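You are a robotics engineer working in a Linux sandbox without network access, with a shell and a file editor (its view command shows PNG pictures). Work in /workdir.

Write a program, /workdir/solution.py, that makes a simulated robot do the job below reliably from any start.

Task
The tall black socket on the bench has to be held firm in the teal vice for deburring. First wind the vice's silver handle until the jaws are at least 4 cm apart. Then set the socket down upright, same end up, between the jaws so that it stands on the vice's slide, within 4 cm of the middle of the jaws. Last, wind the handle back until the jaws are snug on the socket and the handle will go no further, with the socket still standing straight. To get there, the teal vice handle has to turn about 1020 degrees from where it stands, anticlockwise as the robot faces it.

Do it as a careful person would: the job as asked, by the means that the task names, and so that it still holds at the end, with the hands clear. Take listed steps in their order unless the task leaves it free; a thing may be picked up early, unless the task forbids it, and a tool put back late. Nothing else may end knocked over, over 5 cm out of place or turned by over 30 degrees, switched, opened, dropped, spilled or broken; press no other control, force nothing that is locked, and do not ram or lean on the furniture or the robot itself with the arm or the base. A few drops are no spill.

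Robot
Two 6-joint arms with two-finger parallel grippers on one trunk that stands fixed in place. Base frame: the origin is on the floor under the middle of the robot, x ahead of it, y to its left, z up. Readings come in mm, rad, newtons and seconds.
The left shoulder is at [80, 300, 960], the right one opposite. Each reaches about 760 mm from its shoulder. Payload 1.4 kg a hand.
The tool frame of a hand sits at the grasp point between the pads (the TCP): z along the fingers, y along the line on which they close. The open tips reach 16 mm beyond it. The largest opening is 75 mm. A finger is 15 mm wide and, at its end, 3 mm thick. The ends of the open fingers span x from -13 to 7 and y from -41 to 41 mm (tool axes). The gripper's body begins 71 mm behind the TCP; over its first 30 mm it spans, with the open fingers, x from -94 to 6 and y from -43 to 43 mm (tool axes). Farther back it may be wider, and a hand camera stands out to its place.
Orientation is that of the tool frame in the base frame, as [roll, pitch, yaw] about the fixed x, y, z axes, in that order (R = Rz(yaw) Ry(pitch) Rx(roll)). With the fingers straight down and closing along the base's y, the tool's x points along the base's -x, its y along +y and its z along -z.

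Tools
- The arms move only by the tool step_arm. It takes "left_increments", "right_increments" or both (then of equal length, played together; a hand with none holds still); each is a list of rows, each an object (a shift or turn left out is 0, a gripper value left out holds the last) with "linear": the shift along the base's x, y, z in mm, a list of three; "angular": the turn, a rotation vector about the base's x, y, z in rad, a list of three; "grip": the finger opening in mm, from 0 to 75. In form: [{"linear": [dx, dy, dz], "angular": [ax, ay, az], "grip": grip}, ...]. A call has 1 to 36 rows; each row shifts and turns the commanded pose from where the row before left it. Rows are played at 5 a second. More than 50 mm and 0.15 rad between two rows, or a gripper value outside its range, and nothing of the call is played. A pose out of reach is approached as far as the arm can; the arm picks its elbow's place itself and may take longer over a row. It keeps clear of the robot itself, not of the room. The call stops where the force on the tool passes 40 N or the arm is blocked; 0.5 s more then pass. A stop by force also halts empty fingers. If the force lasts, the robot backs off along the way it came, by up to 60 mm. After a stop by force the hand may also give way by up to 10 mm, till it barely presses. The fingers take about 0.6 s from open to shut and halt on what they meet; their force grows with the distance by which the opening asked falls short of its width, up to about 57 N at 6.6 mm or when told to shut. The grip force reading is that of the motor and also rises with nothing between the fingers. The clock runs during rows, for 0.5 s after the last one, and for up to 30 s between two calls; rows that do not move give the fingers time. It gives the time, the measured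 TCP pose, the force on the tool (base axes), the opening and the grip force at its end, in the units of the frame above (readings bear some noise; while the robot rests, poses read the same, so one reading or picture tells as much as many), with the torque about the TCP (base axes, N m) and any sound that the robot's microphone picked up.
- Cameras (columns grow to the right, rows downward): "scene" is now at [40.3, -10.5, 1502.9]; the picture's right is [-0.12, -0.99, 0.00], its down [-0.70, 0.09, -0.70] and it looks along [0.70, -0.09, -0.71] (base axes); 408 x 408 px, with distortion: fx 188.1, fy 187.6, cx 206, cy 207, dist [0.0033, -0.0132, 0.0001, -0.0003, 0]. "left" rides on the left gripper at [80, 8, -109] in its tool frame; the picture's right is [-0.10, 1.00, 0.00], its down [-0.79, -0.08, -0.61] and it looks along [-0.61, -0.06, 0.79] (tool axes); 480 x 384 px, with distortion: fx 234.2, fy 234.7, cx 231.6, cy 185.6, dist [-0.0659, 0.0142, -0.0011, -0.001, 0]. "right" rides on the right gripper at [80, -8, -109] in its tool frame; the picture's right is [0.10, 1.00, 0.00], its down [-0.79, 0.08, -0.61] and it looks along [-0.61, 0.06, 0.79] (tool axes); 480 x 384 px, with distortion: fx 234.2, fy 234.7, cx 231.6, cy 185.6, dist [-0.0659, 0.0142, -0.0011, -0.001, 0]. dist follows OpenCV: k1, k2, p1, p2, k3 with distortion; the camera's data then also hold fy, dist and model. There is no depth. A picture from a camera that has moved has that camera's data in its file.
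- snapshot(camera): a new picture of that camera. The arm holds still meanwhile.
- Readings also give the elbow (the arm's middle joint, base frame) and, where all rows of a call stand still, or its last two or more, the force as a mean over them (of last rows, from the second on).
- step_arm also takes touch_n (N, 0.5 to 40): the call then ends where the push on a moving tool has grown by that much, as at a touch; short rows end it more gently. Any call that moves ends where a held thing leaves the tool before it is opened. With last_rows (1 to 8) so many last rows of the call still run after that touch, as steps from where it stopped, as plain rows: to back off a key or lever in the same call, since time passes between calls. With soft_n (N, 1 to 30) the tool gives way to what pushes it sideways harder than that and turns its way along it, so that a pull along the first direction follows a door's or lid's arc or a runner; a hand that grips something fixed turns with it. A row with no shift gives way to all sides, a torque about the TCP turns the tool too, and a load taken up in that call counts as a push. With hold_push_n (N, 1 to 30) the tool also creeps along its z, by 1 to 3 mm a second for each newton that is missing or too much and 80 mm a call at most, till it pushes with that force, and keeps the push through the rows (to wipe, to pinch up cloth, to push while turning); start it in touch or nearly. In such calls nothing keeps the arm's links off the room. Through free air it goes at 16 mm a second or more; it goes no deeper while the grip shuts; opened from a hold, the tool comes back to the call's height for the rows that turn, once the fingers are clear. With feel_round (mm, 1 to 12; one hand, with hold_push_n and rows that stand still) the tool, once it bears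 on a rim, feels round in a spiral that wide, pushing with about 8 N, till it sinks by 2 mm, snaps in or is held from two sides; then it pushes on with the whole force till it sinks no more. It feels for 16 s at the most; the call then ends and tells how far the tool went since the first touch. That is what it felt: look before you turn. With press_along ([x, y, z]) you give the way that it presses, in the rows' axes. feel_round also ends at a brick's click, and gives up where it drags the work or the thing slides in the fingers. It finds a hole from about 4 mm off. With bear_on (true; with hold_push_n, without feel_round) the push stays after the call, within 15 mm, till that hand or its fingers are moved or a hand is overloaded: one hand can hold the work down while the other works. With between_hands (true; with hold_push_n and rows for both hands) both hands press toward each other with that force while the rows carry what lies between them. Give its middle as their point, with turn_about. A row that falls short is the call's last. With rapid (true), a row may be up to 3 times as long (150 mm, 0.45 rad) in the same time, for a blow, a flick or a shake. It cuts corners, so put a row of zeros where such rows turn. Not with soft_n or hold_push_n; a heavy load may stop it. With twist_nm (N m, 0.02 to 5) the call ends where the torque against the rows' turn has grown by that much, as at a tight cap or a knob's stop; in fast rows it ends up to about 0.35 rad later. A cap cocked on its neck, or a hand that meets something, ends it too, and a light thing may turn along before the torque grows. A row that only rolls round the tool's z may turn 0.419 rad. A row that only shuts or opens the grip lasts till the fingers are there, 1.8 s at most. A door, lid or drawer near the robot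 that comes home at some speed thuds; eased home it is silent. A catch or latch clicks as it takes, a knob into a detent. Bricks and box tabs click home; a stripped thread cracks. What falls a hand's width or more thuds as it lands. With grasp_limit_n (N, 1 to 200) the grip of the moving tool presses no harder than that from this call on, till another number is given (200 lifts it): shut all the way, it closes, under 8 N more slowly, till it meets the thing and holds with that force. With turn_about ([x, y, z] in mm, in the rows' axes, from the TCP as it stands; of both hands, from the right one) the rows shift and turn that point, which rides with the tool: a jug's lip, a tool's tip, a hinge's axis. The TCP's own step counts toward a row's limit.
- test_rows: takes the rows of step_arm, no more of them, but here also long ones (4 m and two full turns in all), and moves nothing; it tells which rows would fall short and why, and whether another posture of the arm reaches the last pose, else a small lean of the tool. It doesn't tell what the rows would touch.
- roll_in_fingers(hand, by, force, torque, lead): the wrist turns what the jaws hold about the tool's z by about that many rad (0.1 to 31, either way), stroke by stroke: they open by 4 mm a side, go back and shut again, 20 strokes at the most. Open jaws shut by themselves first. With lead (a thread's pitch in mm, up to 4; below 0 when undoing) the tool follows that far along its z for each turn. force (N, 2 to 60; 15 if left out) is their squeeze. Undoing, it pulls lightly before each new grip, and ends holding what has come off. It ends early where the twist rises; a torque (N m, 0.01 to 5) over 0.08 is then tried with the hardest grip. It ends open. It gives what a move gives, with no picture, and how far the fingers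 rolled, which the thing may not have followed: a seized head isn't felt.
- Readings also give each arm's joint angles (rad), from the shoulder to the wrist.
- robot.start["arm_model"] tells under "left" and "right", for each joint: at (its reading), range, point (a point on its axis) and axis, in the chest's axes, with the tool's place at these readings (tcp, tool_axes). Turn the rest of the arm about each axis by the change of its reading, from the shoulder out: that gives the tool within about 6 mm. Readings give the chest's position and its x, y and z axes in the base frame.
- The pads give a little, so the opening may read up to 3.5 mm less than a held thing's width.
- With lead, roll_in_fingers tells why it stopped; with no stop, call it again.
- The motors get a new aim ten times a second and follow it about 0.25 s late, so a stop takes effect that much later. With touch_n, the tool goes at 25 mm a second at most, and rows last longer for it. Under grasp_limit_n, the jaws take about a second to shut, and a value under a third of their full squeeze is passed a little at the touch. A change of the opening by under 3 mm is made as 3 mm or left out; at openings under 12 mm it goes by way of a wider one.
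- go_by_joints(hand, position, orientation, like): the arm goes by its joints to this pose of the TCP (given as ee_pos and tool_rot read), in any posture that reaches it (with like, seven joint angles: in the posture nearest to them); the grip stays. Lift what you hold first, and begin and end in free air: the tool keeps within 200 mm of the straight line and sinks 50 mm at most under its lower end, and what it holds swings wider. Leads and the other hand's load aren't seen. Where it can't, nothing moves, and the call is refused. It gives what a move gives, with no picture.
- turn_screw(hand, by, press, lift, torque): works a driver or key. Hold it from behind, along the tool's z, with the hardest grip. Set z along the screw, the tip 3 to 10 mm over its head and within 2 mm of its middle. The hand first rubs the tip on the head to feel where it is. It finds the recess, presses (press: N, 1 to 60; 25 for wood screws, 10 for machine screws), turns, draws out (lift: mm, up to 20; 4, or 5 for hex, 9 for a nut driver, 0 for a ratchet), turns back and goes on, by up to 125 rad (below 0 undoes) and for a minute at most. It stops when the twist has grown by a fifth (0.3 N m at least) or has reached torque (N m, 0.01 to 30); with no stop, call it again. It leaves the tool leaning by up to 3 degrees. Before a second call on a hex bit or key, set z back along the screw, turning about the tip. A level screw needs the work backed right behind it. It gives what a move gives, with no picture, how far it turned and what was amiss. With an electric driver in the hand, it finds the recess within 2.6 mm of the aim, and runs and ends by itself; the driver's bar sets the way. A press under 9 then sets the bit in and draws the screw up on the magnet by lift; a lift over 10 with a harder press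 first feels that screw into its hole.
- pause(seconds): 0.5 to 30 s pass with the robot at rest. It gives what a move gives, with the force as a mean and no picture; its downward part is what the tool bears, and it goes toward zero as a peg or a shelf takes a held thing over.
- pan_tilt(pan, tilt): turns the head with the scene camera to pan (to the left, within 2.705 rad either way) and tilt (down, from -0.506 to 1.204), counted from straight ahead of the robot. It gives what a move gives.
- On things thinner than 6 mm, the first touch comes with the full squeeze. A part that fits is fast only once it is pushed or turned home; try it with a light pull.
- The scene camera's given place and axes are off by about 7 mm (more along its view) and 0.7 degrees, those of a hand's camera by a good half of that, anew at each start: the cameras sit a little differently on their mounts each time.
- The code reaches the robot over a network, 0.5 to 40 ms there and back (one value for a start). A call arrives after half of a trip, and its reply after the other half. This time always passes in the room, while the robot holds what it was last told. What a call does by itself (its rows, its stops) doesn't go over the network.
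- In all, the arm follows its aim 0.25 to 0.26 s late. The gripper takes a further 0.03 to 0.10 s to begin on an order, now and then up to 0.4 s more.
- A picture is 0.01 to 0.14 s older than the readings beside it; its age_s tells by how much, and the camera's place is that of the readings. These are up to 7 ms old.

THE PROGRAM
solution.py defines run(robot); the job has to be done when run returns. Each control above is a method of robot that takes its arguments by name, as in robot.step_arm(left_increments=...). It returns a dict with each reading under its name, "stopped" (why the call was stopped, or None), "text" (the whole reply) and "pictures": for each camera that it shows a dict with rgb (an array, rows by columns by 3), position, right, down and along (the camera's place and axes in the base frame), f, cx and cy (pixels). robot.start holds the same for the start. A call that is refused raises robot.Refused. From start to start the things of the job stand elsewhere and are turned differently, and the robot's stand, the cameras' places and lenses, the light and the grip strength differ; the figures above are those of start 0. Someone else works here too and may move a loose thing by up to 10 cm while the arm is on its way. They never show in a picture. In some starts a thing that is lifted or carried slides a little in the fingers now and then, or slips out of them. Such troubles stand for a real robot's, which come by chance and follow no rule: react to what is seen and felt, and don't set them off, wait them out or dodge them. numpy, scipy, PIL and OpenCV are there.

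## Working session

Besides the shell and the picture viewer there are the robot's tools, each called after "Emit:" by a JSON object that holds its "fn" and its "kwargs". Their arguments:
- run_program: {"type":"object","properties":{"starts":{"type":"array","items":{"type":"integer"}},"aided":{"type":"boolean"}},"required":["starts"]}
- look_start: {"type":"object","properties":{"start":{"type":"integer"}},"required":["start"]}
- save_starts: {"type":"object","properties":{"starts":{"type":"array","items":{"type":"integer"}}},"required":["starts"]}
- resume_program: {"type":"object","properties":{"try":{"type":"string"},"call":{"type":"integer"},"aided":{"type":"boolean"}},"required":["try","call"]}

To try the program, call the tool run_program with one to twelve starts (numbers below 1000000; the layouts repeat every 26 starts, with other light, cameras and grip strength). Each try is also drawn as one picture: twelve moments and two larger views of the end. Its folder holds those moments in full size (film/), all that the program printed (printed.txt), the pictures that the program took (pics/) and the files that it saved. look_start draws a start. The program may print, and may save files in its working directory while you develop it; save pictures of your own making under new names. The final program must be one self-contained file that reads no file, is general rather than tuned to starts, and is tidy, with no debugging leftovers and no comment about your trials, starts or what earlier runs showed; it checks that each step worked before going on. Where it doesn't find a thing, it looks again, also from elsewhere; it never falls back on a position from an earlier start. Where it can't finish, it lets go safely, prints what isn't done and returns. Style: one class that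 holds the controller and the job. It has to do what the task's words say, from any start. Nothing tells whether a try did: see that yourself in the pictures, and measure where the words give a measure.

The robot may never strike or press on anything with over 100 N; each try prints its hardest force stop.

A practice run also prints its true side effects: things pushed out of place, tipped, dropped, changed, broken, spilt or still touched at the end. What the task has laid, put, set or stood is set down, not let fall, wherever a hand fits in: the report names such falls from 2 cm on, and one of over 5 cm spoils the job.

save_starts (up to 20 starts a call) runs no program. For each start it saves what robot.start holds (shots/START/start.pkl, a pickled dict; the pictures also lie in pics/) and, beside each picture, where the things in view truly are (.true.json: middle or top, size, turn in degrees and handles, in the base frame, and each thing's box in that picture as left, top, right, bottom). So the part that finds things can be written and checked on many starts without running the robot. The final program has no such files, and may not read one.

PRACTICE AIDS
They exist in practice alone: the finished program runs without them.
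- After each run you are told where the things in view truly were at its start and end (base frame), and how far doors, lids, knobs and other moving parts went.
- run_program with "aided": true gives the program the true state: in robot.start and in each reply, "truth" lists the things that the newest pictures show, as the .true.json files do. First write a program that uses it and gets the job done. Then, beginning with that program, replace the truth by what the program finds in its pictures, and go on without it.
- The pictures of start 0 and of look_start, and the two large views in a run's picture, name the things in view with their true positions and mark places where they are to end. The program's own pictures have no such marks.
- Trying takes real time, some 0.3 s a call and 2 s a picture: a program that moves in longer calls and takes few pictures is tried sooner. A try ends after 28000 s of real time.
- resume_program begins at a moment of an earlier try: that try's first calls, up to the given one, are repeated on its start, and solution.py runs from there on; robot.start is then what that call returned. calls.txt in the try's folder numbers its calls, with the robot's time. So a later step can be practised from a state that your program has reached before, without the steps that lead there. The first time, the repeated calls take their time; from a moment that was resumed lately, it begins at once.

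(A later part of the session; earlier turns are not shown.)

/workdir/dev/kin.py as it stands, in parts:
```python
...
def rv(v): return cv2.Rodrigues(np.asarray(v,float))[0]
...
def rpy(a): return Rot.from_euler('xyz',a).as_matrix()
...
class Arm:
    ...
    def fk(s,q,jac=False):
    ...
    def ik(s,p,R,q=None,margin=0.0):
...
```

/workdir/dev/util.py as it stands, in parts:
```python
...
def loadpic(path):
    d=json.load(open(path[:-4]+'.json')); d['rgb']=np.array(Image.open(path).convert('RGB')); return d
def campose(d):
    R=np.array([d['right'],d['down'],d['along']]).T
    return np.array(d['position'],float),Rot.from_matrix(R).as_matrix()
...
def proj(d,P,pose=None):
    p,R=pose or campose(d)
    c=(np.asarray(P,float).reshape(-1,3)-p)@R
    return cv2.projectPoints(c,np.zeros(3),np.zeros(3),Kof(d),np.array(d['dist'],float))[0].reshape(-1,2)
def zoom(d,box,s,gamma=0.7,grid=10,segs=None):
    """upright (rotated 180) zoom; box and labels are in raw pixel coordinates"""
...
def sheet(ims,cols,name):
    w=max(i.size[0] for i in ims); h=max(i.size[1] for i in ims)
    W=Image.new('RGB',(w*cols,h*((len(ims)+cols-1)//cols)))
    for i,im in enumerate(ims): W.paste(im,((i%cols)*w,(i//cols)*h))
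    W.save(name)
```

View /workdir/runs/007_start2/film.png

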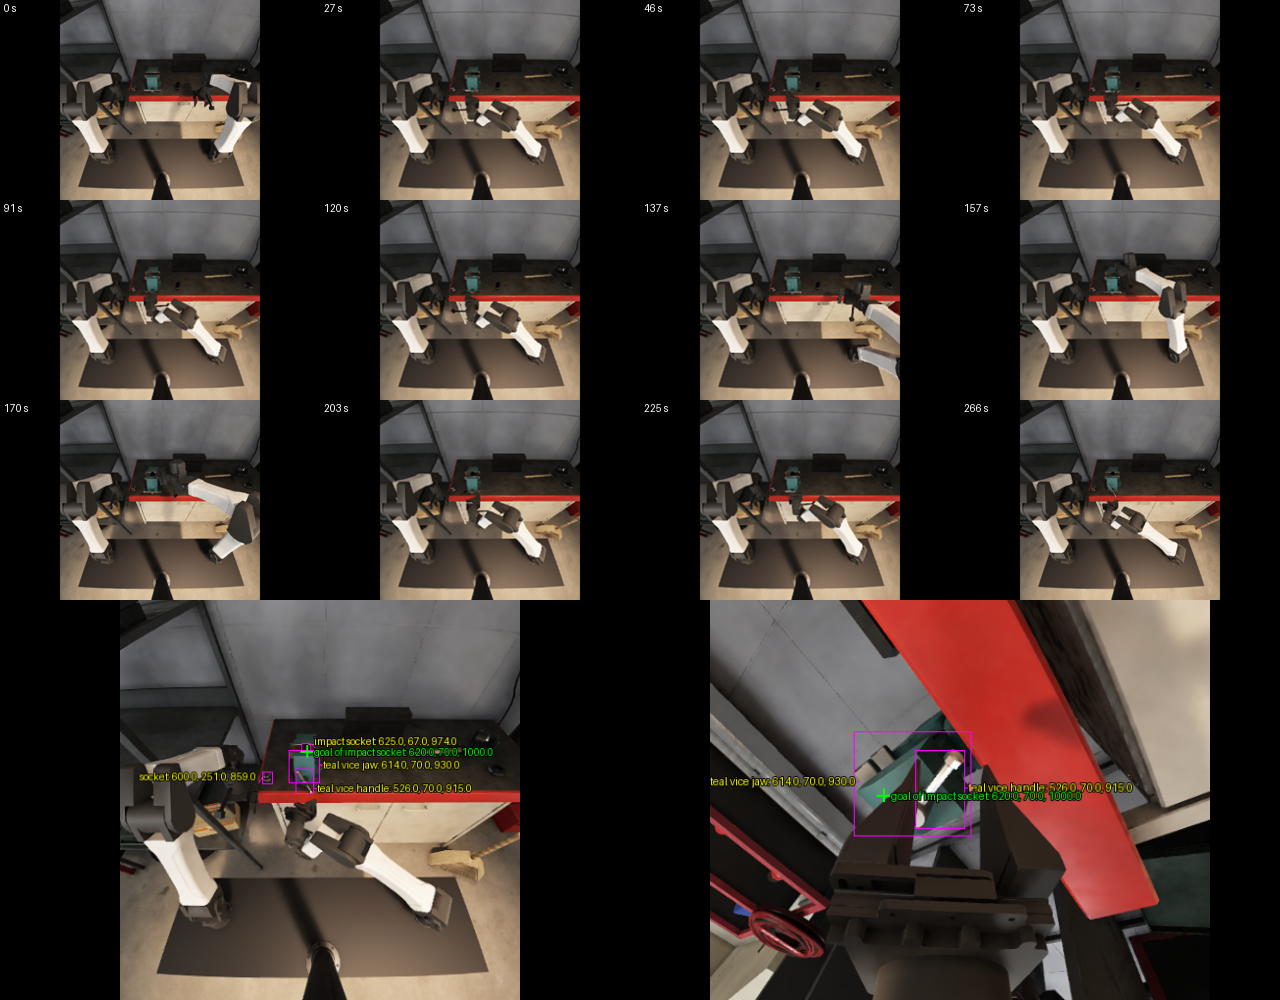

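```bash
cd /workdir; cat > dev/t5.py <<'EOF'
from util import *
run=sys.argv[1]; tags=sys.argv[2].split(',')
st,log=pickle.load(open(f'runs/{run}/log.pkl','rb'))
ims=[]
for i,(n,tag,k,r,c) in enumerate(log):
    if n=='snapshot' and tag in tags and k['camera']!='scene':
        im=Image.fromarray(r['pictures'][k['camera']]['rgb']).rotate(180).point(lambda v:255*(v/255)**0.7); ImageDraw.Draw(im).text((5,5),f'{i} {tag}',fill='yellow'); ims.append(im)
sheet(ims[:12],4,'m1.png')
EOF
python3 dev/t5.py 007_start2 pregrasp,at,lift2,far,side,enter,open,up,back,done,opened
cat > dev/t6.py <<'EOF'
from util import *
st,log=pickle.load(open('runs/007_start2/log.pkl','rb'))
A=Arm(st,'right'); on=False; prev=None
for n,tag,k,r,c in log:
    if n!='step_arm': continue
    if tag=='park': on=True
    if not on: continue
    q=np.array(r['right_joint angles'])[J]; qc,_=A.ik(*c['right'],q)
    p,R,Jm,_=A.fk(q,True); Jm=Jm.copy(); Jm[:3]/=1000
    tau=Jm.T@np.r_[r.get('right_mean force',r['right_contact_force']),r['right_wrist_torque']]
    print(f'{tag:10s}',((qc-q)*1000).round(0),(-tau).round(2), np.sign(((q-prev)*200).round()) if prev is not None else '', (Jm[2]).round(2)); prev=q
    if tag=='stand': break
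EOF
python3 dev/t6.py
```

```text
park       [ -3. -12.   7.  16.  -7.  23.] [-0.16  0.3   1.36  0.91  0.05  0.01]  [-0.   -0.32 -0.4  -0.16  0.   -0.  ]
pregrasp   [  2.  10.  -5. -17.  -2.  14.] [ 0.16  0.1  -1.04 -0.55 -0.03  0.01] [ 1.  1. -1. -1. -1.  1.] [ 0.   -0.47 -0.4  -0.19  0.   -0.  ]
grasp      [  2.  14. -14.   8.  -2.  14.] [-0.01  0.07 -1.37 -0.67 -0.03 -0.03] [ 0.  1. -1.  1.  0.  0.] [ 0.   -0.54 -0.41 -0.2   0.   -0.  ]
 fine      [  4.  10. -14.   9.  -5.  20.] [ 0.15  0.13 -1.02 -0.53 -0.05  0.05] [ 0.  1. -1.  1.  0.  1.] [ 0.   -0.55 -0.41 -0.2   0.   -0.  ]
 fine      [  4.   8. -10.  12.  -5.  20.] [ 0.29 -0.47 -1.05 -0.51 -0.09  0.06] [ 0.  0. -1.  0.  0.  1.] [ 0.   -0.55 -0.41 -0.2   0.   -0.  ]
shut       [  2.   7. -10.   9.  -5.  20.] [ 0.26 -0.09 -1.15 -0.54 -0.08  0.06] [0. 0. 0. 1. 0. 0.] [ 0.   -0.55 -0.41 -0.2   0.   -0.  ]
lift1      [  4. -23. -16.  -8.  -5.  22.] [-0.03 -2.45 -1.66 -0.67 -0.01  0.02] [ 0. -1. -1.  1.  0.  0.] [ 0.   -0.54 -0.41 -0.19  0.   -0.  ]
lift2      [  4. -31. -26. -50.  -5.  18.] [ 0.15 -3.34 -2.91 -1.38 -0.04  0.09] [ 0. -1. -1.  1.  0.  1.] [ 0.   -0.54 -0.43 -0.18  0.   -0.  ]
far        [  2. -34. -15. -60.  -6.   6.] [ 0.2  -1.26  0.6   0.69 -0.12  0.01] [ 1. -1.  1. -1. -1. -1.] [ 0.   -0.53 -0.42 -0.18 -0.01  0.  ]
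side       [ -4.  -4. -42. -39. -11.   6.] [-0.67 -2.73 -4.22 -2.67  0.22 -0.15] [-1.  1. -1.  1. -1. -1.] [ 0.   -0.59 -0.43 -0.18 -0.01  0.  ]
 fine      [ -3.  -7. -35. -64. -11.  14.] [-0.45 -2.52 -3.46 -2.16  0.12 -0.09] [-1.  1. -1. -1. -1.  0.] [ 0.   -0.6  -0.44 -0.19 -0.01 -0.  ]
 fine      [ -3. -16. -20. -65. -11.  17.] [ 0.04 -1.32 -0.52 -0.09 -0.07  0.02] [ 0.  0. -1. -1.  0.  1.] [ 0.   -0.6  -0.45 -0.2  -0.01 -0.  ]
x          [ -2. -20. -14. -68. -10.  17.] [ 0.2  -1.03  0.    0.26 -0.13  0.05] [0. 0. 0. 0. 0. 0.] [ 0.   -0.6  -0.45 -0.2  -0.01 -0.  ]
enter      [  1.  -6. -35. -48.   0.  21.] [ 0.15 -2.9  -4.07 -2.64  0.01  0.06] [ 1.  1. -1.  1.  1.  1.] [ 0.   -0.62 -0.45 -0.2  -0.   -0.  ]
enter      [  3.  -7. -32. -50.   4.  21.] [ 0.55 -3.17 -3.76 -2.6  -0.09  0.05] [ 1.  1. -1.  1.  1.  1.] [ 0.   -0.65 -0.45 -0.2  -0.   -0.  ]
down       [  3. -14. -13. -66.   4.  21.] [ 0.25 -0.82 -0.01  0.28 -0.03  0.11] [ 0.  0.  1. -1.  0.  0.] [ 0.   -0.65 -0.45 -0.2  -0.   -0.  ]
down       [  3. -16.  -9. -71.   4.  21.] [ 0.46 -0.3   0.2   0.28 -0.11  0.07] [ 0.  0.  1. -1.  0.  0.] [ 0.   -0.65 -0.45 -0.2  -0.   -0.  ]
down       [  3. -13.  -2. -72.   2.  20.] [ 0.31  1.77  2.34  1.6  -0.07  0.06] [ 0. -1.  1. -1.  0.  0.] [ 0.   -0.65 -0.45 -0.2  -0.   -0.  ]
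down       [  3.  -7.  -0. -69.   2.  18.] [ 0.51  1.7   2.16  1.39 -0.07  0.05] [ 0. -1.  1. -1.  0.  0.] [ 0.   -0.65 -0.45 -0.2  -0.   -0.  ]
down       [  2.  -3.   9. -77.   1.  16.] [ 0.48  2.51  2.34  1.27 -0.07  0.03] [ 0. -1.  1. -1.  0.  0.] [ 0.   -0.65 -0.45 -0.2  -0.   -0.  ]
open       [  0.   4.   5. -73.   6.   2.] [ 0.03  2.14  1.91  0.95  0.06 -0.17] [ 0. -1.  1. -1. -1.  1.] [ 0.   -0.65 -0.45 -0.2  -0.    0.  ]
up         [ -0. -13.  11.  -0.   1.   7.] [ 0.43  0.05  1.31  1.14 -0.08  0.01] [ 0. -1.  1. -1.  1. -1.] [ 0.   -0.63 -0.46 -0.21 -0.   -0.  ]
back       [ -0. -14.  12.  -8.   0.  10.] [ 0.22  0.21  1.62  1.02 -0.05 -0.06] [-1. -1.  1. -1.  0. -1.] [ 0.   -0.52 -0.46 -0.21 -0.   -0.  ]
park       [-2. -6.  9.  8. -3. 19.] [-0.3   0.23  1.19  0.82  0.15 -0.04] [-1. -1.  1.  1.  1. -1.] [-0.   -0.32 -0.4  -0.16  0.   -0.  ]
pre        [  5.   8.   1. -24.   9.  18.] [ 0.7  -0.39 -1.73 -1.01 -0.38  0.23] [ 1.  1. -1. -1.  1.  1.] [ 0.   -0.38 -0.39 -0.16  0.04 -0.  ]
stand      [ 5.  9. -6. -3.  6. 17.] [ 0.76  1.14 -0.14  0.28 -0.62  0.21] [ 1.  1. -1. -1.  1. -1.] [ 0.   -0.47 -0.26 -0.13  0.   -0.04]
```

View /workdir/m1.png

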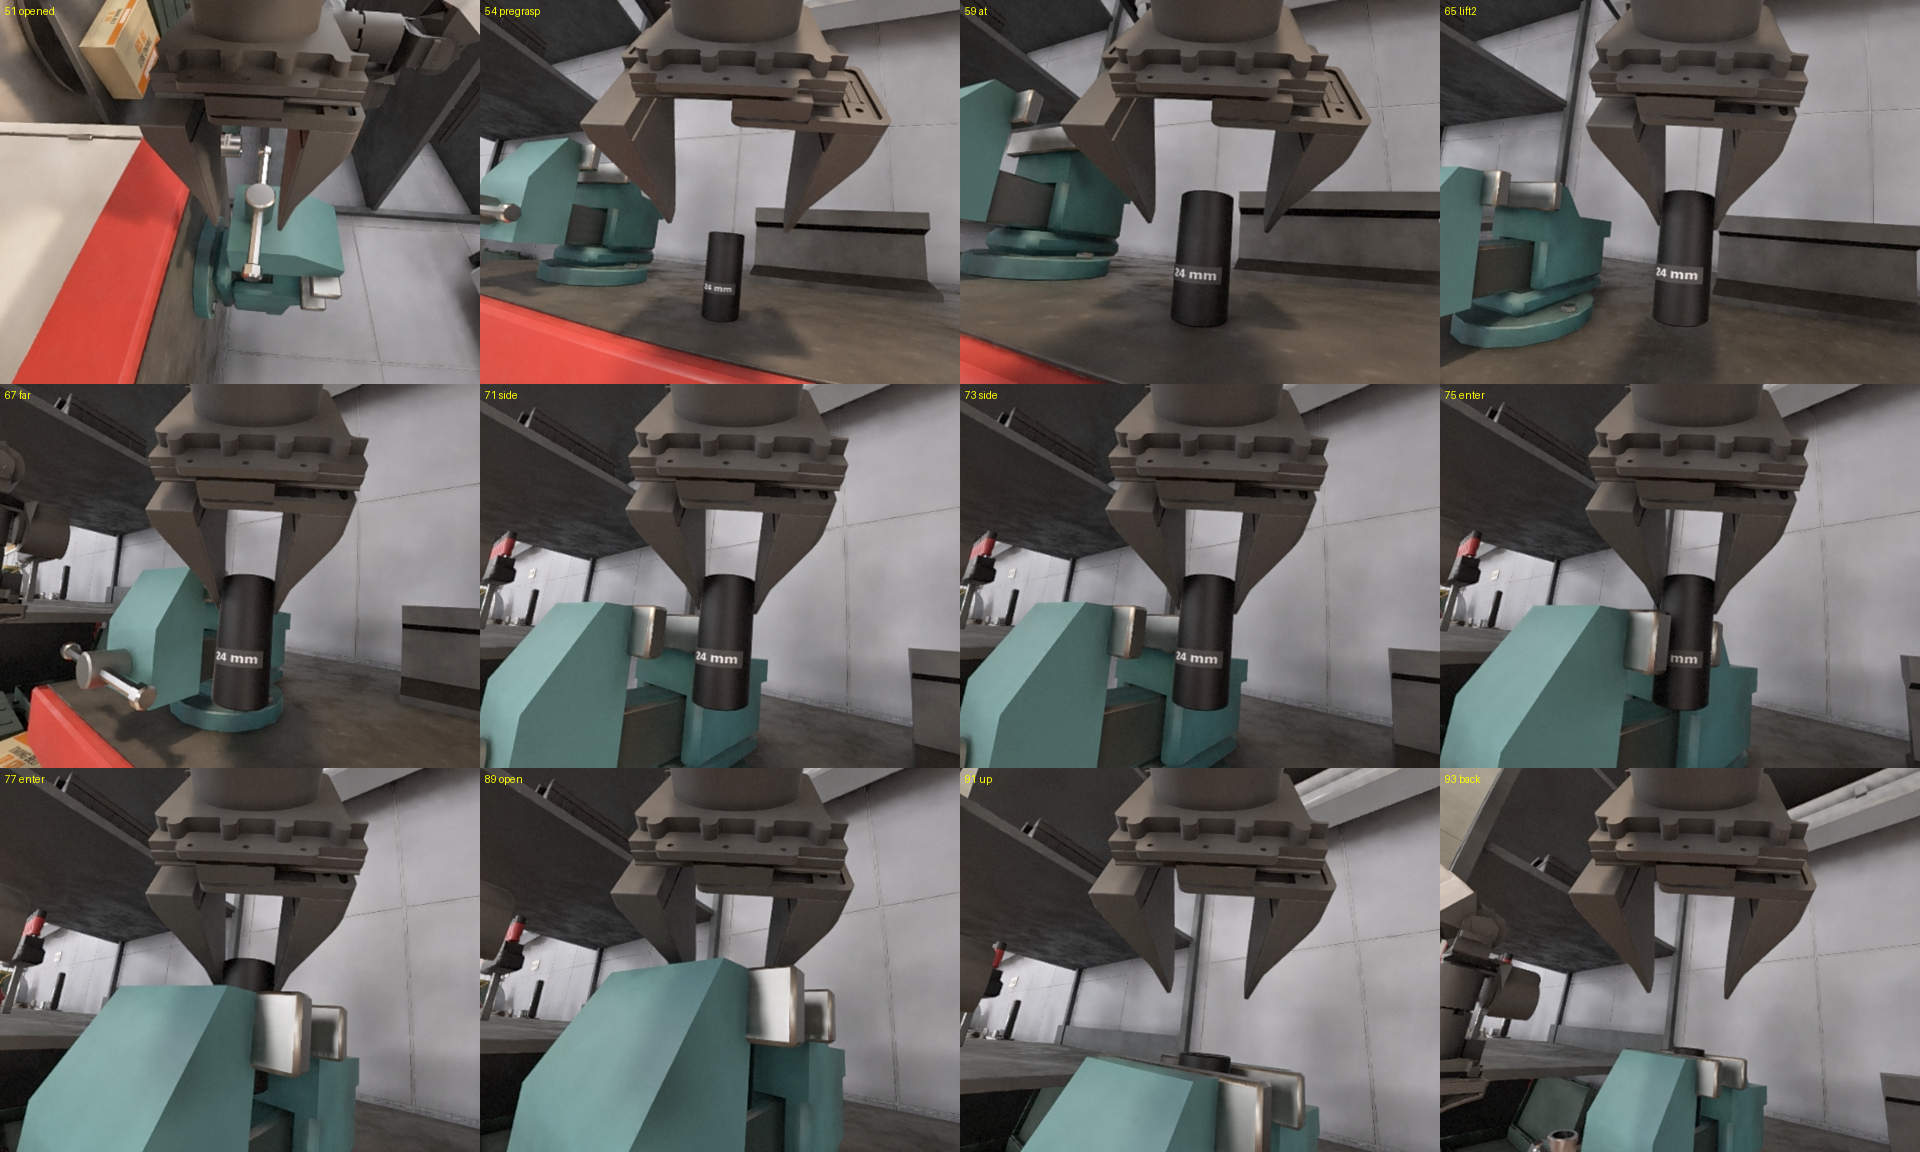

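```bash
cd /workdir; cat > dev/t7.py <<'EOF'
from util import *
st,log=pickle.load(open('runs/007_start2/log.pkl','rb'))
b=(55,135,395,345)
st5,log5=pickle.load(open('runs/005_start2/log.pkl','rb'))
ims=[zoom(log[54][3]['pictures']['right'],b,3,0.6,20),zoom(log[93][3]['pictures']['right'],b,3,0.6,20),zoom(loadpic('runs/005_start2/pics/049_left.png'),(65,135,420,345),3,0.6,20),
 zoom(loadpic('runs/005_start2/pics/051_left.png'),(0,140,130,340),3,0.5,0),zoom(loadpic('runs/005_start2/pics/061_left.png'),(220,140,480,340),3,0.5,0),zoom(loadpic('runs/004_start2/pics/056_left.png'),(0,100,200,300),3,0.5,0)]
sheet(ims,2,'m1.png')
EOF
python3 dev/t7.py
```

```text
(no output)
```

View /workdir/m1.png

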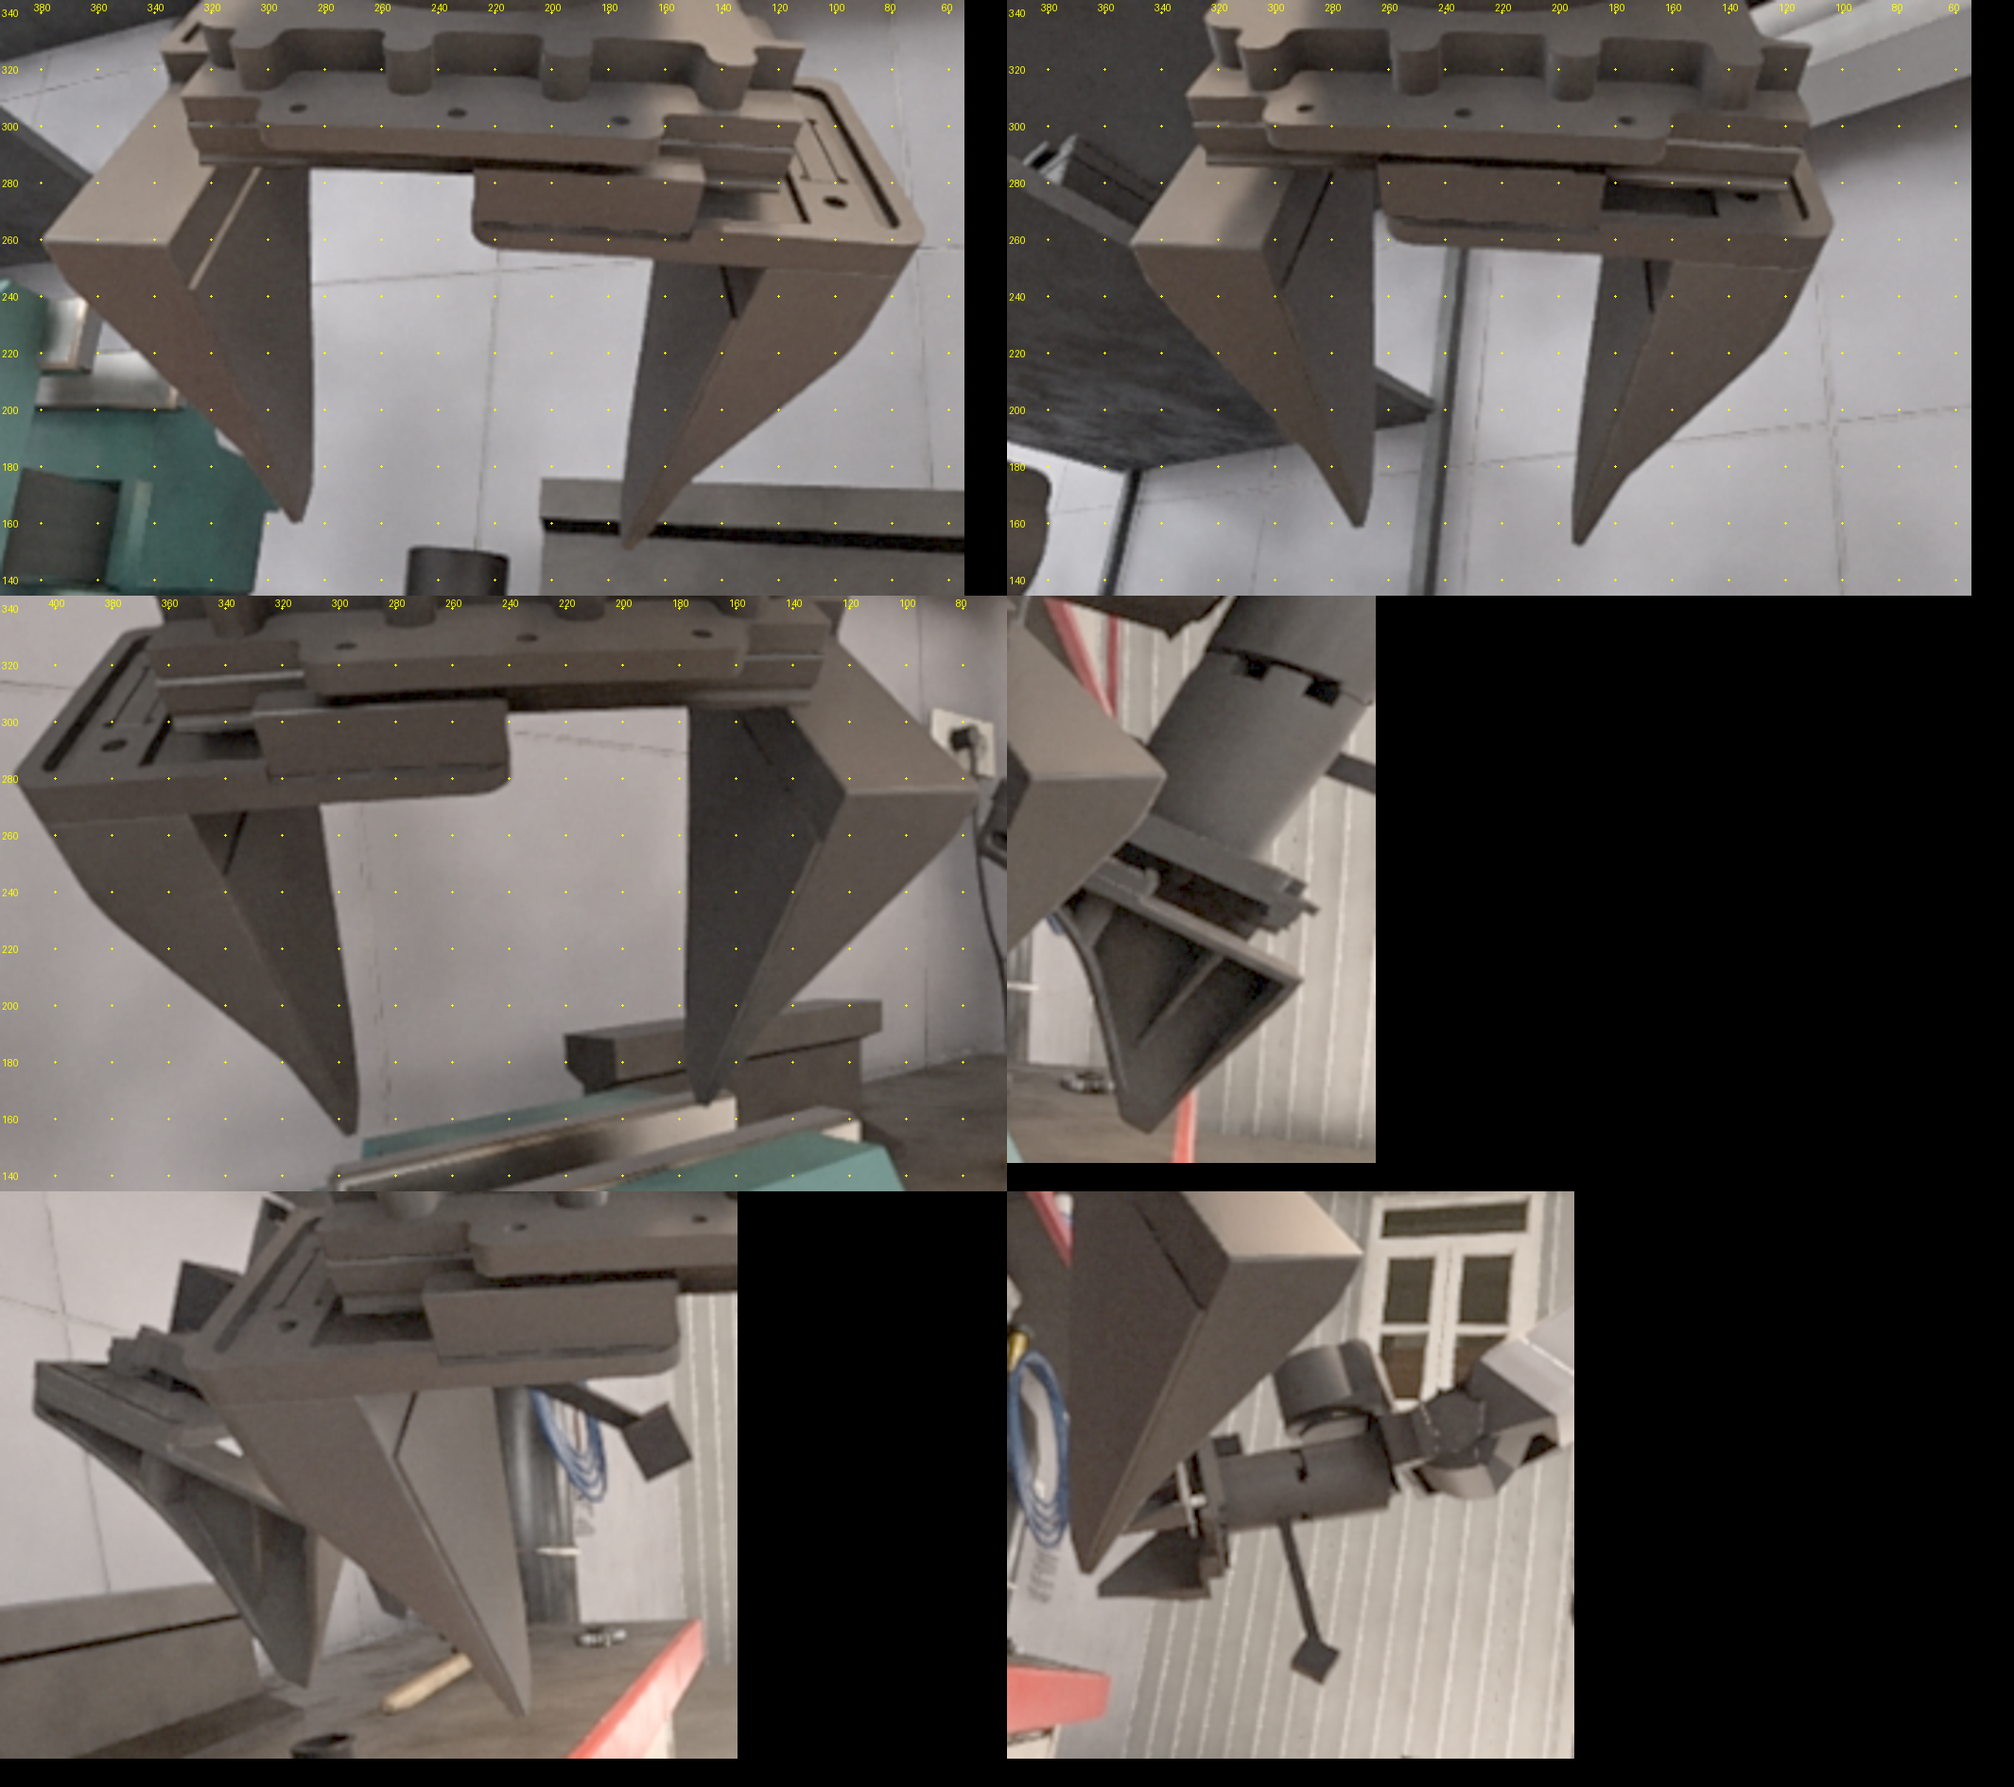

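```bash
cd /workdir; cat > dev/t8.py <<'EOF'
from geo import *
def mount(d,r,h):
    p,R=campose(d); Rt=rpy(r[h+'_tool_rot']); return Rt.T@(p-r[h+'_ee_pos']),Rt.T@R
for s in range(4):
    st=pickle.load(open(f'shots/{s}/start.pkl','rb'))
    for h in('left','right'):
        d=st['pictures'][h]; p,R=mount(d,st,h); print(s,h,p,R.T.round(3).tolist(),d['cx'],d['cy'],d['f'],d['dist'])
st,log=pickle.load(open('runs/007_start2/log.pkl','rb'))
d=log[54][3]['pictures']['right']; p,R=mount(d,log[53][3],'right'); print(p,R.T)
def px(X,Y,o=(0,0),b=(55,135,395,345)): return np.array([b[2]-(X/.9596-o[0])/3-.5,b[3]-(Y/.9596-o[1])/3-.5])
# same features at two openings: sign of the finger, (74.7), (48)
F={'tip+':(1,(302,529),(1379,534)),'tip-':(-1,(638,557),(1603,553)),'bo+':(1,(44,247),(1148,249)),'bi+':(1,(172,250),(1281,251)),'kink-':(-1,(700,487),(1650,483)),'k2-':(-1,(868,345),(1810,335)),'notch+':(1,(194,293),(1301,294)),'notch-':(-1,(747,324),(1677,318))}
def f(x):
    out=[]
    for i,(k,(sg,a,b)) in enumerate(F.items()):
        P=x[3+3*i:6+3*i]
        for g,uv in((74.7,px(*a)),(48,px(*b,(1065,0)))):
            out+=list(proj(d,P*[1,sg,1]+[0,sg*g/2,0],(p+x[:3],R))[0]-uv)
        if k[:3]=='tip': out+=list(P-[7,1.5,16])
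    return out
r=least_squares(f,np.r_[0,0,0,np.tile([5,5,-20.],len(F))]); print(r.x[:3]); print(dict(zip(F,r.x[3:].reshape(-1,3)))); print(r.fun)
for s in range(26):
    st=pickle.load(open(f'shots/{s}/start.pkl','rb'))
ims=[]
for s in range(8):
    st=pickle.load(open(f'shots/{s}/start.pkl','rb'))
    for h in('left','right'):
        d=st['pictures'][h]; ps=mount(d,st,h)
        ims.append(zoom(d,(60,120,420,330),1,1,0,[proj(d,[[-8,sg*37.5,16],[7,sg*37.5,16],[7,sg*40.5,16],[6,sg*57,-66]],ps) for sg in(-1,1)]))
sheet(ims,4,'m1.png')
EOF
python3 dev/t8.py
```

```text
0 left [  79.65    7.44 -109.72] [[-0.096, 0.995, -0.001], [-0.788, -0.077, -0.611], [-0.609, -0.058, 0.791]] 231.6 185.6 234.2 [-0.07  0.01 -0.   -0.    0.  ]
0 right [  79.82   -8.15 -108.8 ] [[0.097, 0.995, -0.001], [-0.788, 0.077, -0.611], [-0.608, 0.06, 0.792]] 231.6 185.6 234.2 [-0.07  0.01 -0.   -0.    0.  ]
1 left [  80.05    7.95 -109.61] [[-0.098, 0.995, -0.001], [-0.787, -0.078, -0.612], [-0.61, -0.059, 0.79]] 231.6 185.6 234.2 [-0.07  0.01 -0.   -0.    0.  ]
1 right [  79.8    -7.62 -108.46] [[0.097, 0.995, -0.0], [-0.787, 0.076, -0.612], [-0.609, 0.06, 0.791]] 231.6 185.6 234.2 [-0.07  0.01 -0.   -0.    0.  ]
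2 left [  79.95    8.   -109.87] [[-0.097, 0.995, -0.001], [-0.787, -0.078, -0.612], [-0.609, -0.059, 0.791]] 231.6 185.6 234.2 [-0.07  0.01 -0.   -0.    0.  ]
2 right [  77.45   -7.17 -105.57] [[0.098, 0.995, -0.0], [-0.787, 0.077, -0.612], [-0.609, 0.06, 0.791]] 231.6 185.6 234.2 [-0.07  0.01 -0.   -0.    0.  ]
3 left [  79.85    8.24 -109.88] [[-0.099, 0.995, -0.0], [-0.787, -0.079, -0.612], [-0.609, -0.061, 0.791]] 231.6 185.6 234.2 [-0.07  0.01 -0.   -0.    0.  ]
3 right [  79.7    -7.76 -108.9 ] [[0.095, 0.995, 0.001], [-0.788, 0.076, -0.611], [-0.609, 0.057, 0.791]] 231.6 185.6 234.2 [-0.07  0.01 -0.   -0.    0.  ]
[  78.42   -7.38 -105.27] [[ 0.1   1.   -0.  ]
 [-0.79  0.08 -0.61]
 [-0.61  0.06  0.79]]
[  7.17  -0.82 -13.01]
{'tip+': array([ 7.04,  1.66, 16.  ]), 'tip-': array([ 6.96,  1.66, 16.  ]), 'bo+': array([  6.83,  26.83, -59.94]), 'bi+': array([  6.37,   6.32, -60.11]), 'kink-': array([  9.94,   6.47, -16.21]), 'k2-': array([ -2.25,  28.54, -43.46]), 'notch+': array([  8.59,   4.02, -54.14]), 'notch-': array([  7.47,   3.71, -53.49])}
[ 0.11 -0.   -0.21  0.02  0.04  0.16 -0.   -0.29 -0.15  0.39  0.14 -0.04  0.16  0.   -0.01  0.2   0.01 -0.19 -0.02  0.49  0.02 -0.48  0.02 -0.28 -0.02  0.28 -0.05  0.64
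  0.05 -0.64 -0.03  0.6   0.03 -0.59  0.01 -0.13 -0.01  0.13]
```

View /workdir/m1.png

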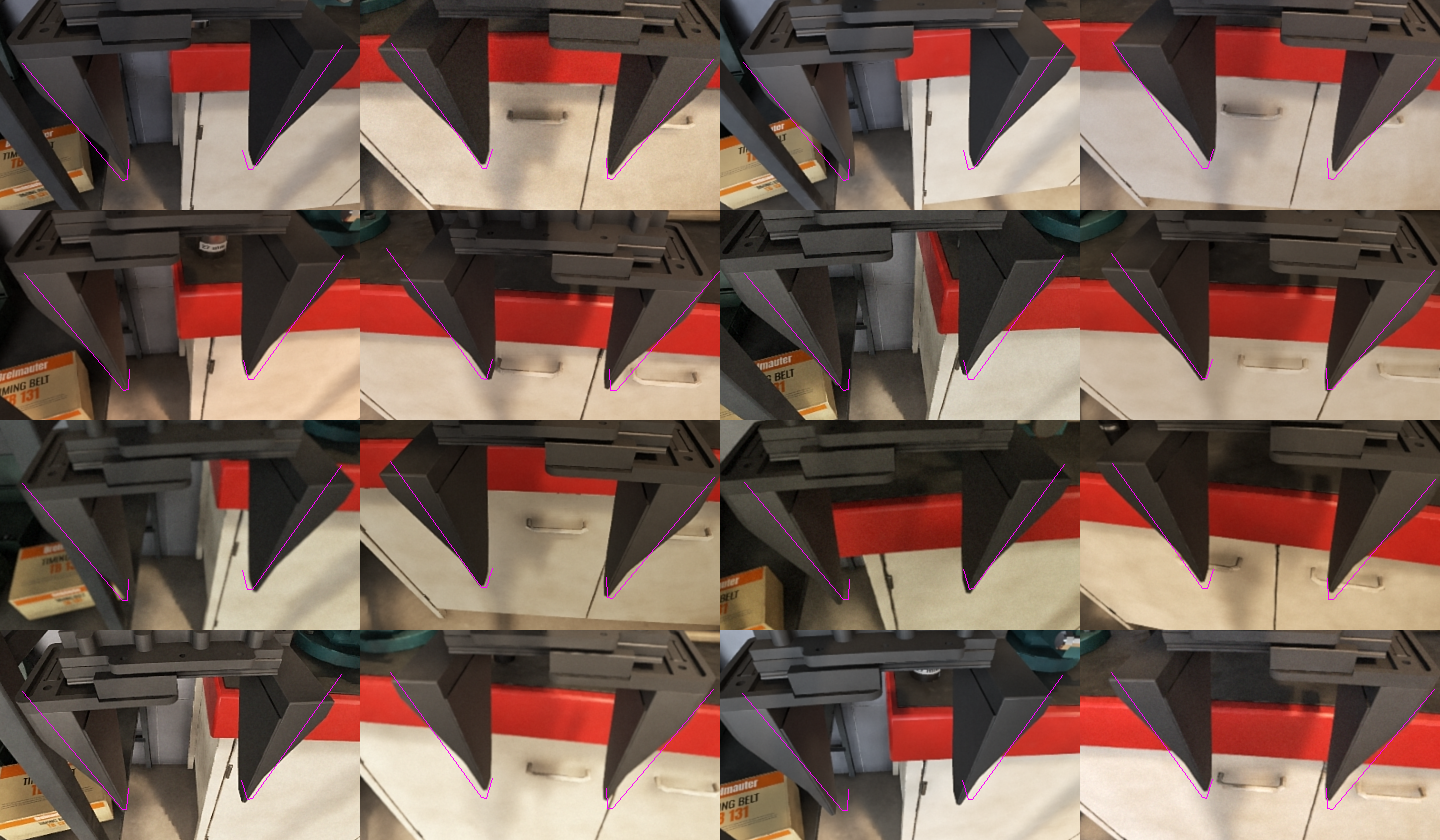

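```bash
cd /workdir; cat > dev/t9.py <<'EOF'
from geo import *
from scipy.sparse import lil_matrix
def mount(d,r,h):
    p,R=campose(d); Rt=rpy(r[h+'_tool_rot']); return Rt.T@(p-r[h+'_ee_pos']),Rt.T@R
def NOM(h):
    s=1 if h=='left' else -1
    R=np.array([[-.097*s,.995,-.001],[-.787,-.077*s,-.612],[-.609,-.059*s,.791]]).T
    return np.array([80,8*s,-109.]),Rot.from_matrix(R).as_matrix()
ZO=np.array([16,6,-4,-14,-24,-34,-44.]); XI=np.array([7,-4,-15,-30,-45,-60.])
P0=np.r_[[3,5,7,10,15,19,23],[3,5,7,10,17,23,27],[16,16,10,-5,-18,-30],0]
def curves(P,h,g):
    out=[]
    for k,sg in enumerate((1,-1)):
        s=sg*(-1 if h=='left' else 1); y0=g/2+P[20]
        o=np.c_[np.full(7,7.),s*(y0+P[7*k:7*k+7]),ZO]; i=np.c_[XI,np.full(6,s*y0),np.r_[16,P[15:20]]]
        c=np.r_[o[::-1],i]
        out.append(c if s>0 else c[::-1])
    return out
def pts(P,h,g):
    A=[];B=[]
    for c in curves(P,h,g):
        for a,b in zip(c,c[1:]):
            for t in (.17,.5,.83): A.append(a+(b-a)*t); B.append(a+(b-a)*(t+.01))
    return np.array(A),np.array(B)
def search(L,uv,n,r):
    s=np.arange(-r-1,r+1.01,.25); Q=uv[:,None]+s[None,:,None]*n[:,None]
    pr=np.stack([map_coordinates(L[...,c],[Q[...,1],Q[...,0]],order=1,mode='nearest') for c in range(3)],-1)
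    g=np.linalg.norm(pr[:,6:]-pr[:,:-6],axis=2); s=s[3:-3]
    k=(g*np.exp(-(s/r)**2/2)).argmax(1); pk=g[np.arange(len(g)),k]
    w=np.clip(g-0.7*pk[:,None],0,None)*(np.abs(s[None]-s[k][:,None])<1.6)
    return (w*s).sum(1)/w.sum(1),pk
D=[]
for s in range(26):
    st=pickle.load(open(f'shots/{s}/start.pkl','rb'))
    for h in('left','right'): D.append((st['pictures'][h],h,st[h+'_grip_width'],len(D)))
st,log=pickle.load(open('runs/007_start2/log.pkl','rb'))
for i in (54,93,91,51): D.append((log[i][3]['pictures']['right'],'right',log[i-1][3]['right_grip_width'] if log[i-1][0]=='step_arm' else 0,5))
L=[cv2.GaussianBlur(d[0]['rgb'].astype(np.float32),(0,0),.6) for d in D]
E=np.zeros((52,6)); P=P0.astype(float)
def pj(j,P,e):
    d,h,g,_=D[j]; p,R=NOM(h); A,B=pts(P,h,g); ps=(p+e[:3],rv(e[3:])@R)
    a=proj(d,A,ps); t=proj(d,B,ps)-a; t/=np.linalg.norm(t,axis=1)[:,None]
    return a,np.c_[t[:,1],-t[:,0]]
# coarse
for j in range(52):
    l=cv2.GaussianBlur(np.log(L[j].mean(2)+10),(0,0),1.2); gx=cv2.Sobel(l,-1,1,0)/8; gy=cv2.Sobel(l,-1,0,1)/8
    R=NOM(D[j][1])[1]; best=(-1,0)
    for dz in np.arange(-18,18.1,3):
        a,n=pj(j,P,np.r_[R[:,2]*dz,0,0,0]); depth=(pts(P,D[j][1],75)[0]-NOM(D[j][1])[0])@R[:,2]-dz
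        for dx in np.arange(-8,8.1,1):
            for dy in np.arange(-8,8.1,1):
                q=(a-np.outer(234/depth,[dx,dy])).round().astype(int)
                sc=np.minimum(np.abs(gx[q[:,1],q[:,0]]*n[:,0]+gy[q[:,1],q[:,0]]*n[:,1]),.1).sum()
                if sc>best[0]: best=(sc,R@[dx,dy,dz])
    E[j,:3]=best[1]
for r in (5,4,3,2,2,2):
    T=[]
    for j in range(len(D)):
        a,n=pj(j,P,E[D[j][3]]); o,pk=search(L[j],a,n,r); T.append((a+o[:,None]*n,n,np.clip(pk/25,0,1)))
    def res(x):
        P=x[:21]; E=x[21:].reshape(52,6)
        return np.concatenate([((pj(j,P,E[D[j][3]])[0]-t)*n).sum(1)*w for j,(t,n,w) in enumerate(T)]+[(E/[20,20,20,.02,.02,.02]).ravel(),(P[[0,14]]-P0[[0,14]])*3,[P[7]*3-9]])
    m=len(T[0][0]); sp=lil_matrix((m*len(D)+312+3,333),dtype=int); sp[:,:21]=1
    for j in range(len(D)): sp[m*j:m*j+m,21+6*D[j][3]:27+6*D[j][3]]=1
    for k in range(312): sp[m*len(D)+k,21+k]=1
    s=least_squares(res,np.r_[P,E.ravel()],jac_sparsity=sp,loss='cauchy',f_scale=.5,max_nfev=12,x_scale='jac'); P=s.x[:21];E=s.x[21:].reshape(52,6)
    print(r,np.median(np.abs(s.fun)),P)
C=np.array([np.r_[NOM(D[j][1])[1].T@E[j,:3],np.degrees(E[j,3:])] for j in range(52)]); print(C.mean(0),C.std(0),np.abs(C).max(0)); print(C[:8])
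ims=[]
for j in list(range(12))+[52,53,54,55]:
    d,h,g,k=D[j]; p,R=NOM(h); ps=(p+E[k,:3],rv(E[k,3:])@R)
    ims.append(zoom(d,(110,135,360,290),2,.8,0,[proj(d,c,ps) for c in curves(P,h,g)]))
sheet(ims,4,'m1.png'); pickle.dump((P,E),open('dev/finger.pkl','wb'))
EOF
time python3 dev/t9.py
```

```text
5 0.28695724651381127 [  3.2    5.09   6.65  10.19  14.53  18.72  22.91   3.16   5.01   6.59   9.93  13.73  18.8   25.48  16.    19.65   7.75 -12.36 -31.92 -42.71  -0.1 ]
4 0.21157533135690496 [  3.1    5.07   6.56   9.99  14.39  18.56  22.77   3.01   4.94   6.39   9.79  14.14  18.06  21.82  16.    19.89   6.87 -15.4  -37.34 -46.8   -0.13]
3 0.18212097962019297 [  2.96   4.89   6.39   9.7   14.11  18.3   22.53   2.84   4.79   6.23   9.49  13.84  17.95  22.09  16.    19.42   6.47 -16.06 -38.68 -48.46  -0.17]
2 0.1663812376849801 [  2.83   4.79   6.29   9.46  13.91  18.08  22.33   2.73   4.69   6.17   9.27  13.64  17.73  21.91  16.    18.76   5.91 -16.72 -39.41 -50.14  -0.22]
2 0.15020032520460624 [  2.67   4.58   6.14   9.12  13.6   17.78  22.05   2.56   4.54   6.05   8.96  13.34  17.46  21.67  16.    17.86   5.33 -17.39 -40.21 -51.3   -0.27]
2 0.14289117393601528 [  2.53   4.5    6.08   8.92  13.45  17.63  21.92   2.49   4.45   6.     8.77  13.16  17.29  21.51  16.    17.18   4.84 -17.95 -40.97 -51.1   -0.31]
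[-0.3  -2.07  1.53 -0.01 -0.26  0.02] [2.73 2.49 4.21 0.2  0.15 0.16] [7.85 6.11 9.84 0.5  0.73 0.42]
[[ 2.15 -3.46  4.33  0.38 -0.31 -0.31]
 [-1.03 -3.62  4.55 -0.27 -0.08  0.11]
 [ 3.85 -2.53 -0.22  0.24 -0.34  0.03]
 [ 2.92 -6.11  1.89 -0.01 -0.26  0.02]
 [-1.37 -3.57  0.89  0.12 -0.47  0.05]
 [ 0.    0.32 -7.19 -0.22 -0.26  0.1 ]
 [-3.95 -3.3   2.91  0.09 -0.26 -0.06]
 [-1.05 -0.38  2.51  0.24 -0.43 -0.1 ]]
real	0m58.777s
user	0m58.653s
sys	0m0.252s
```

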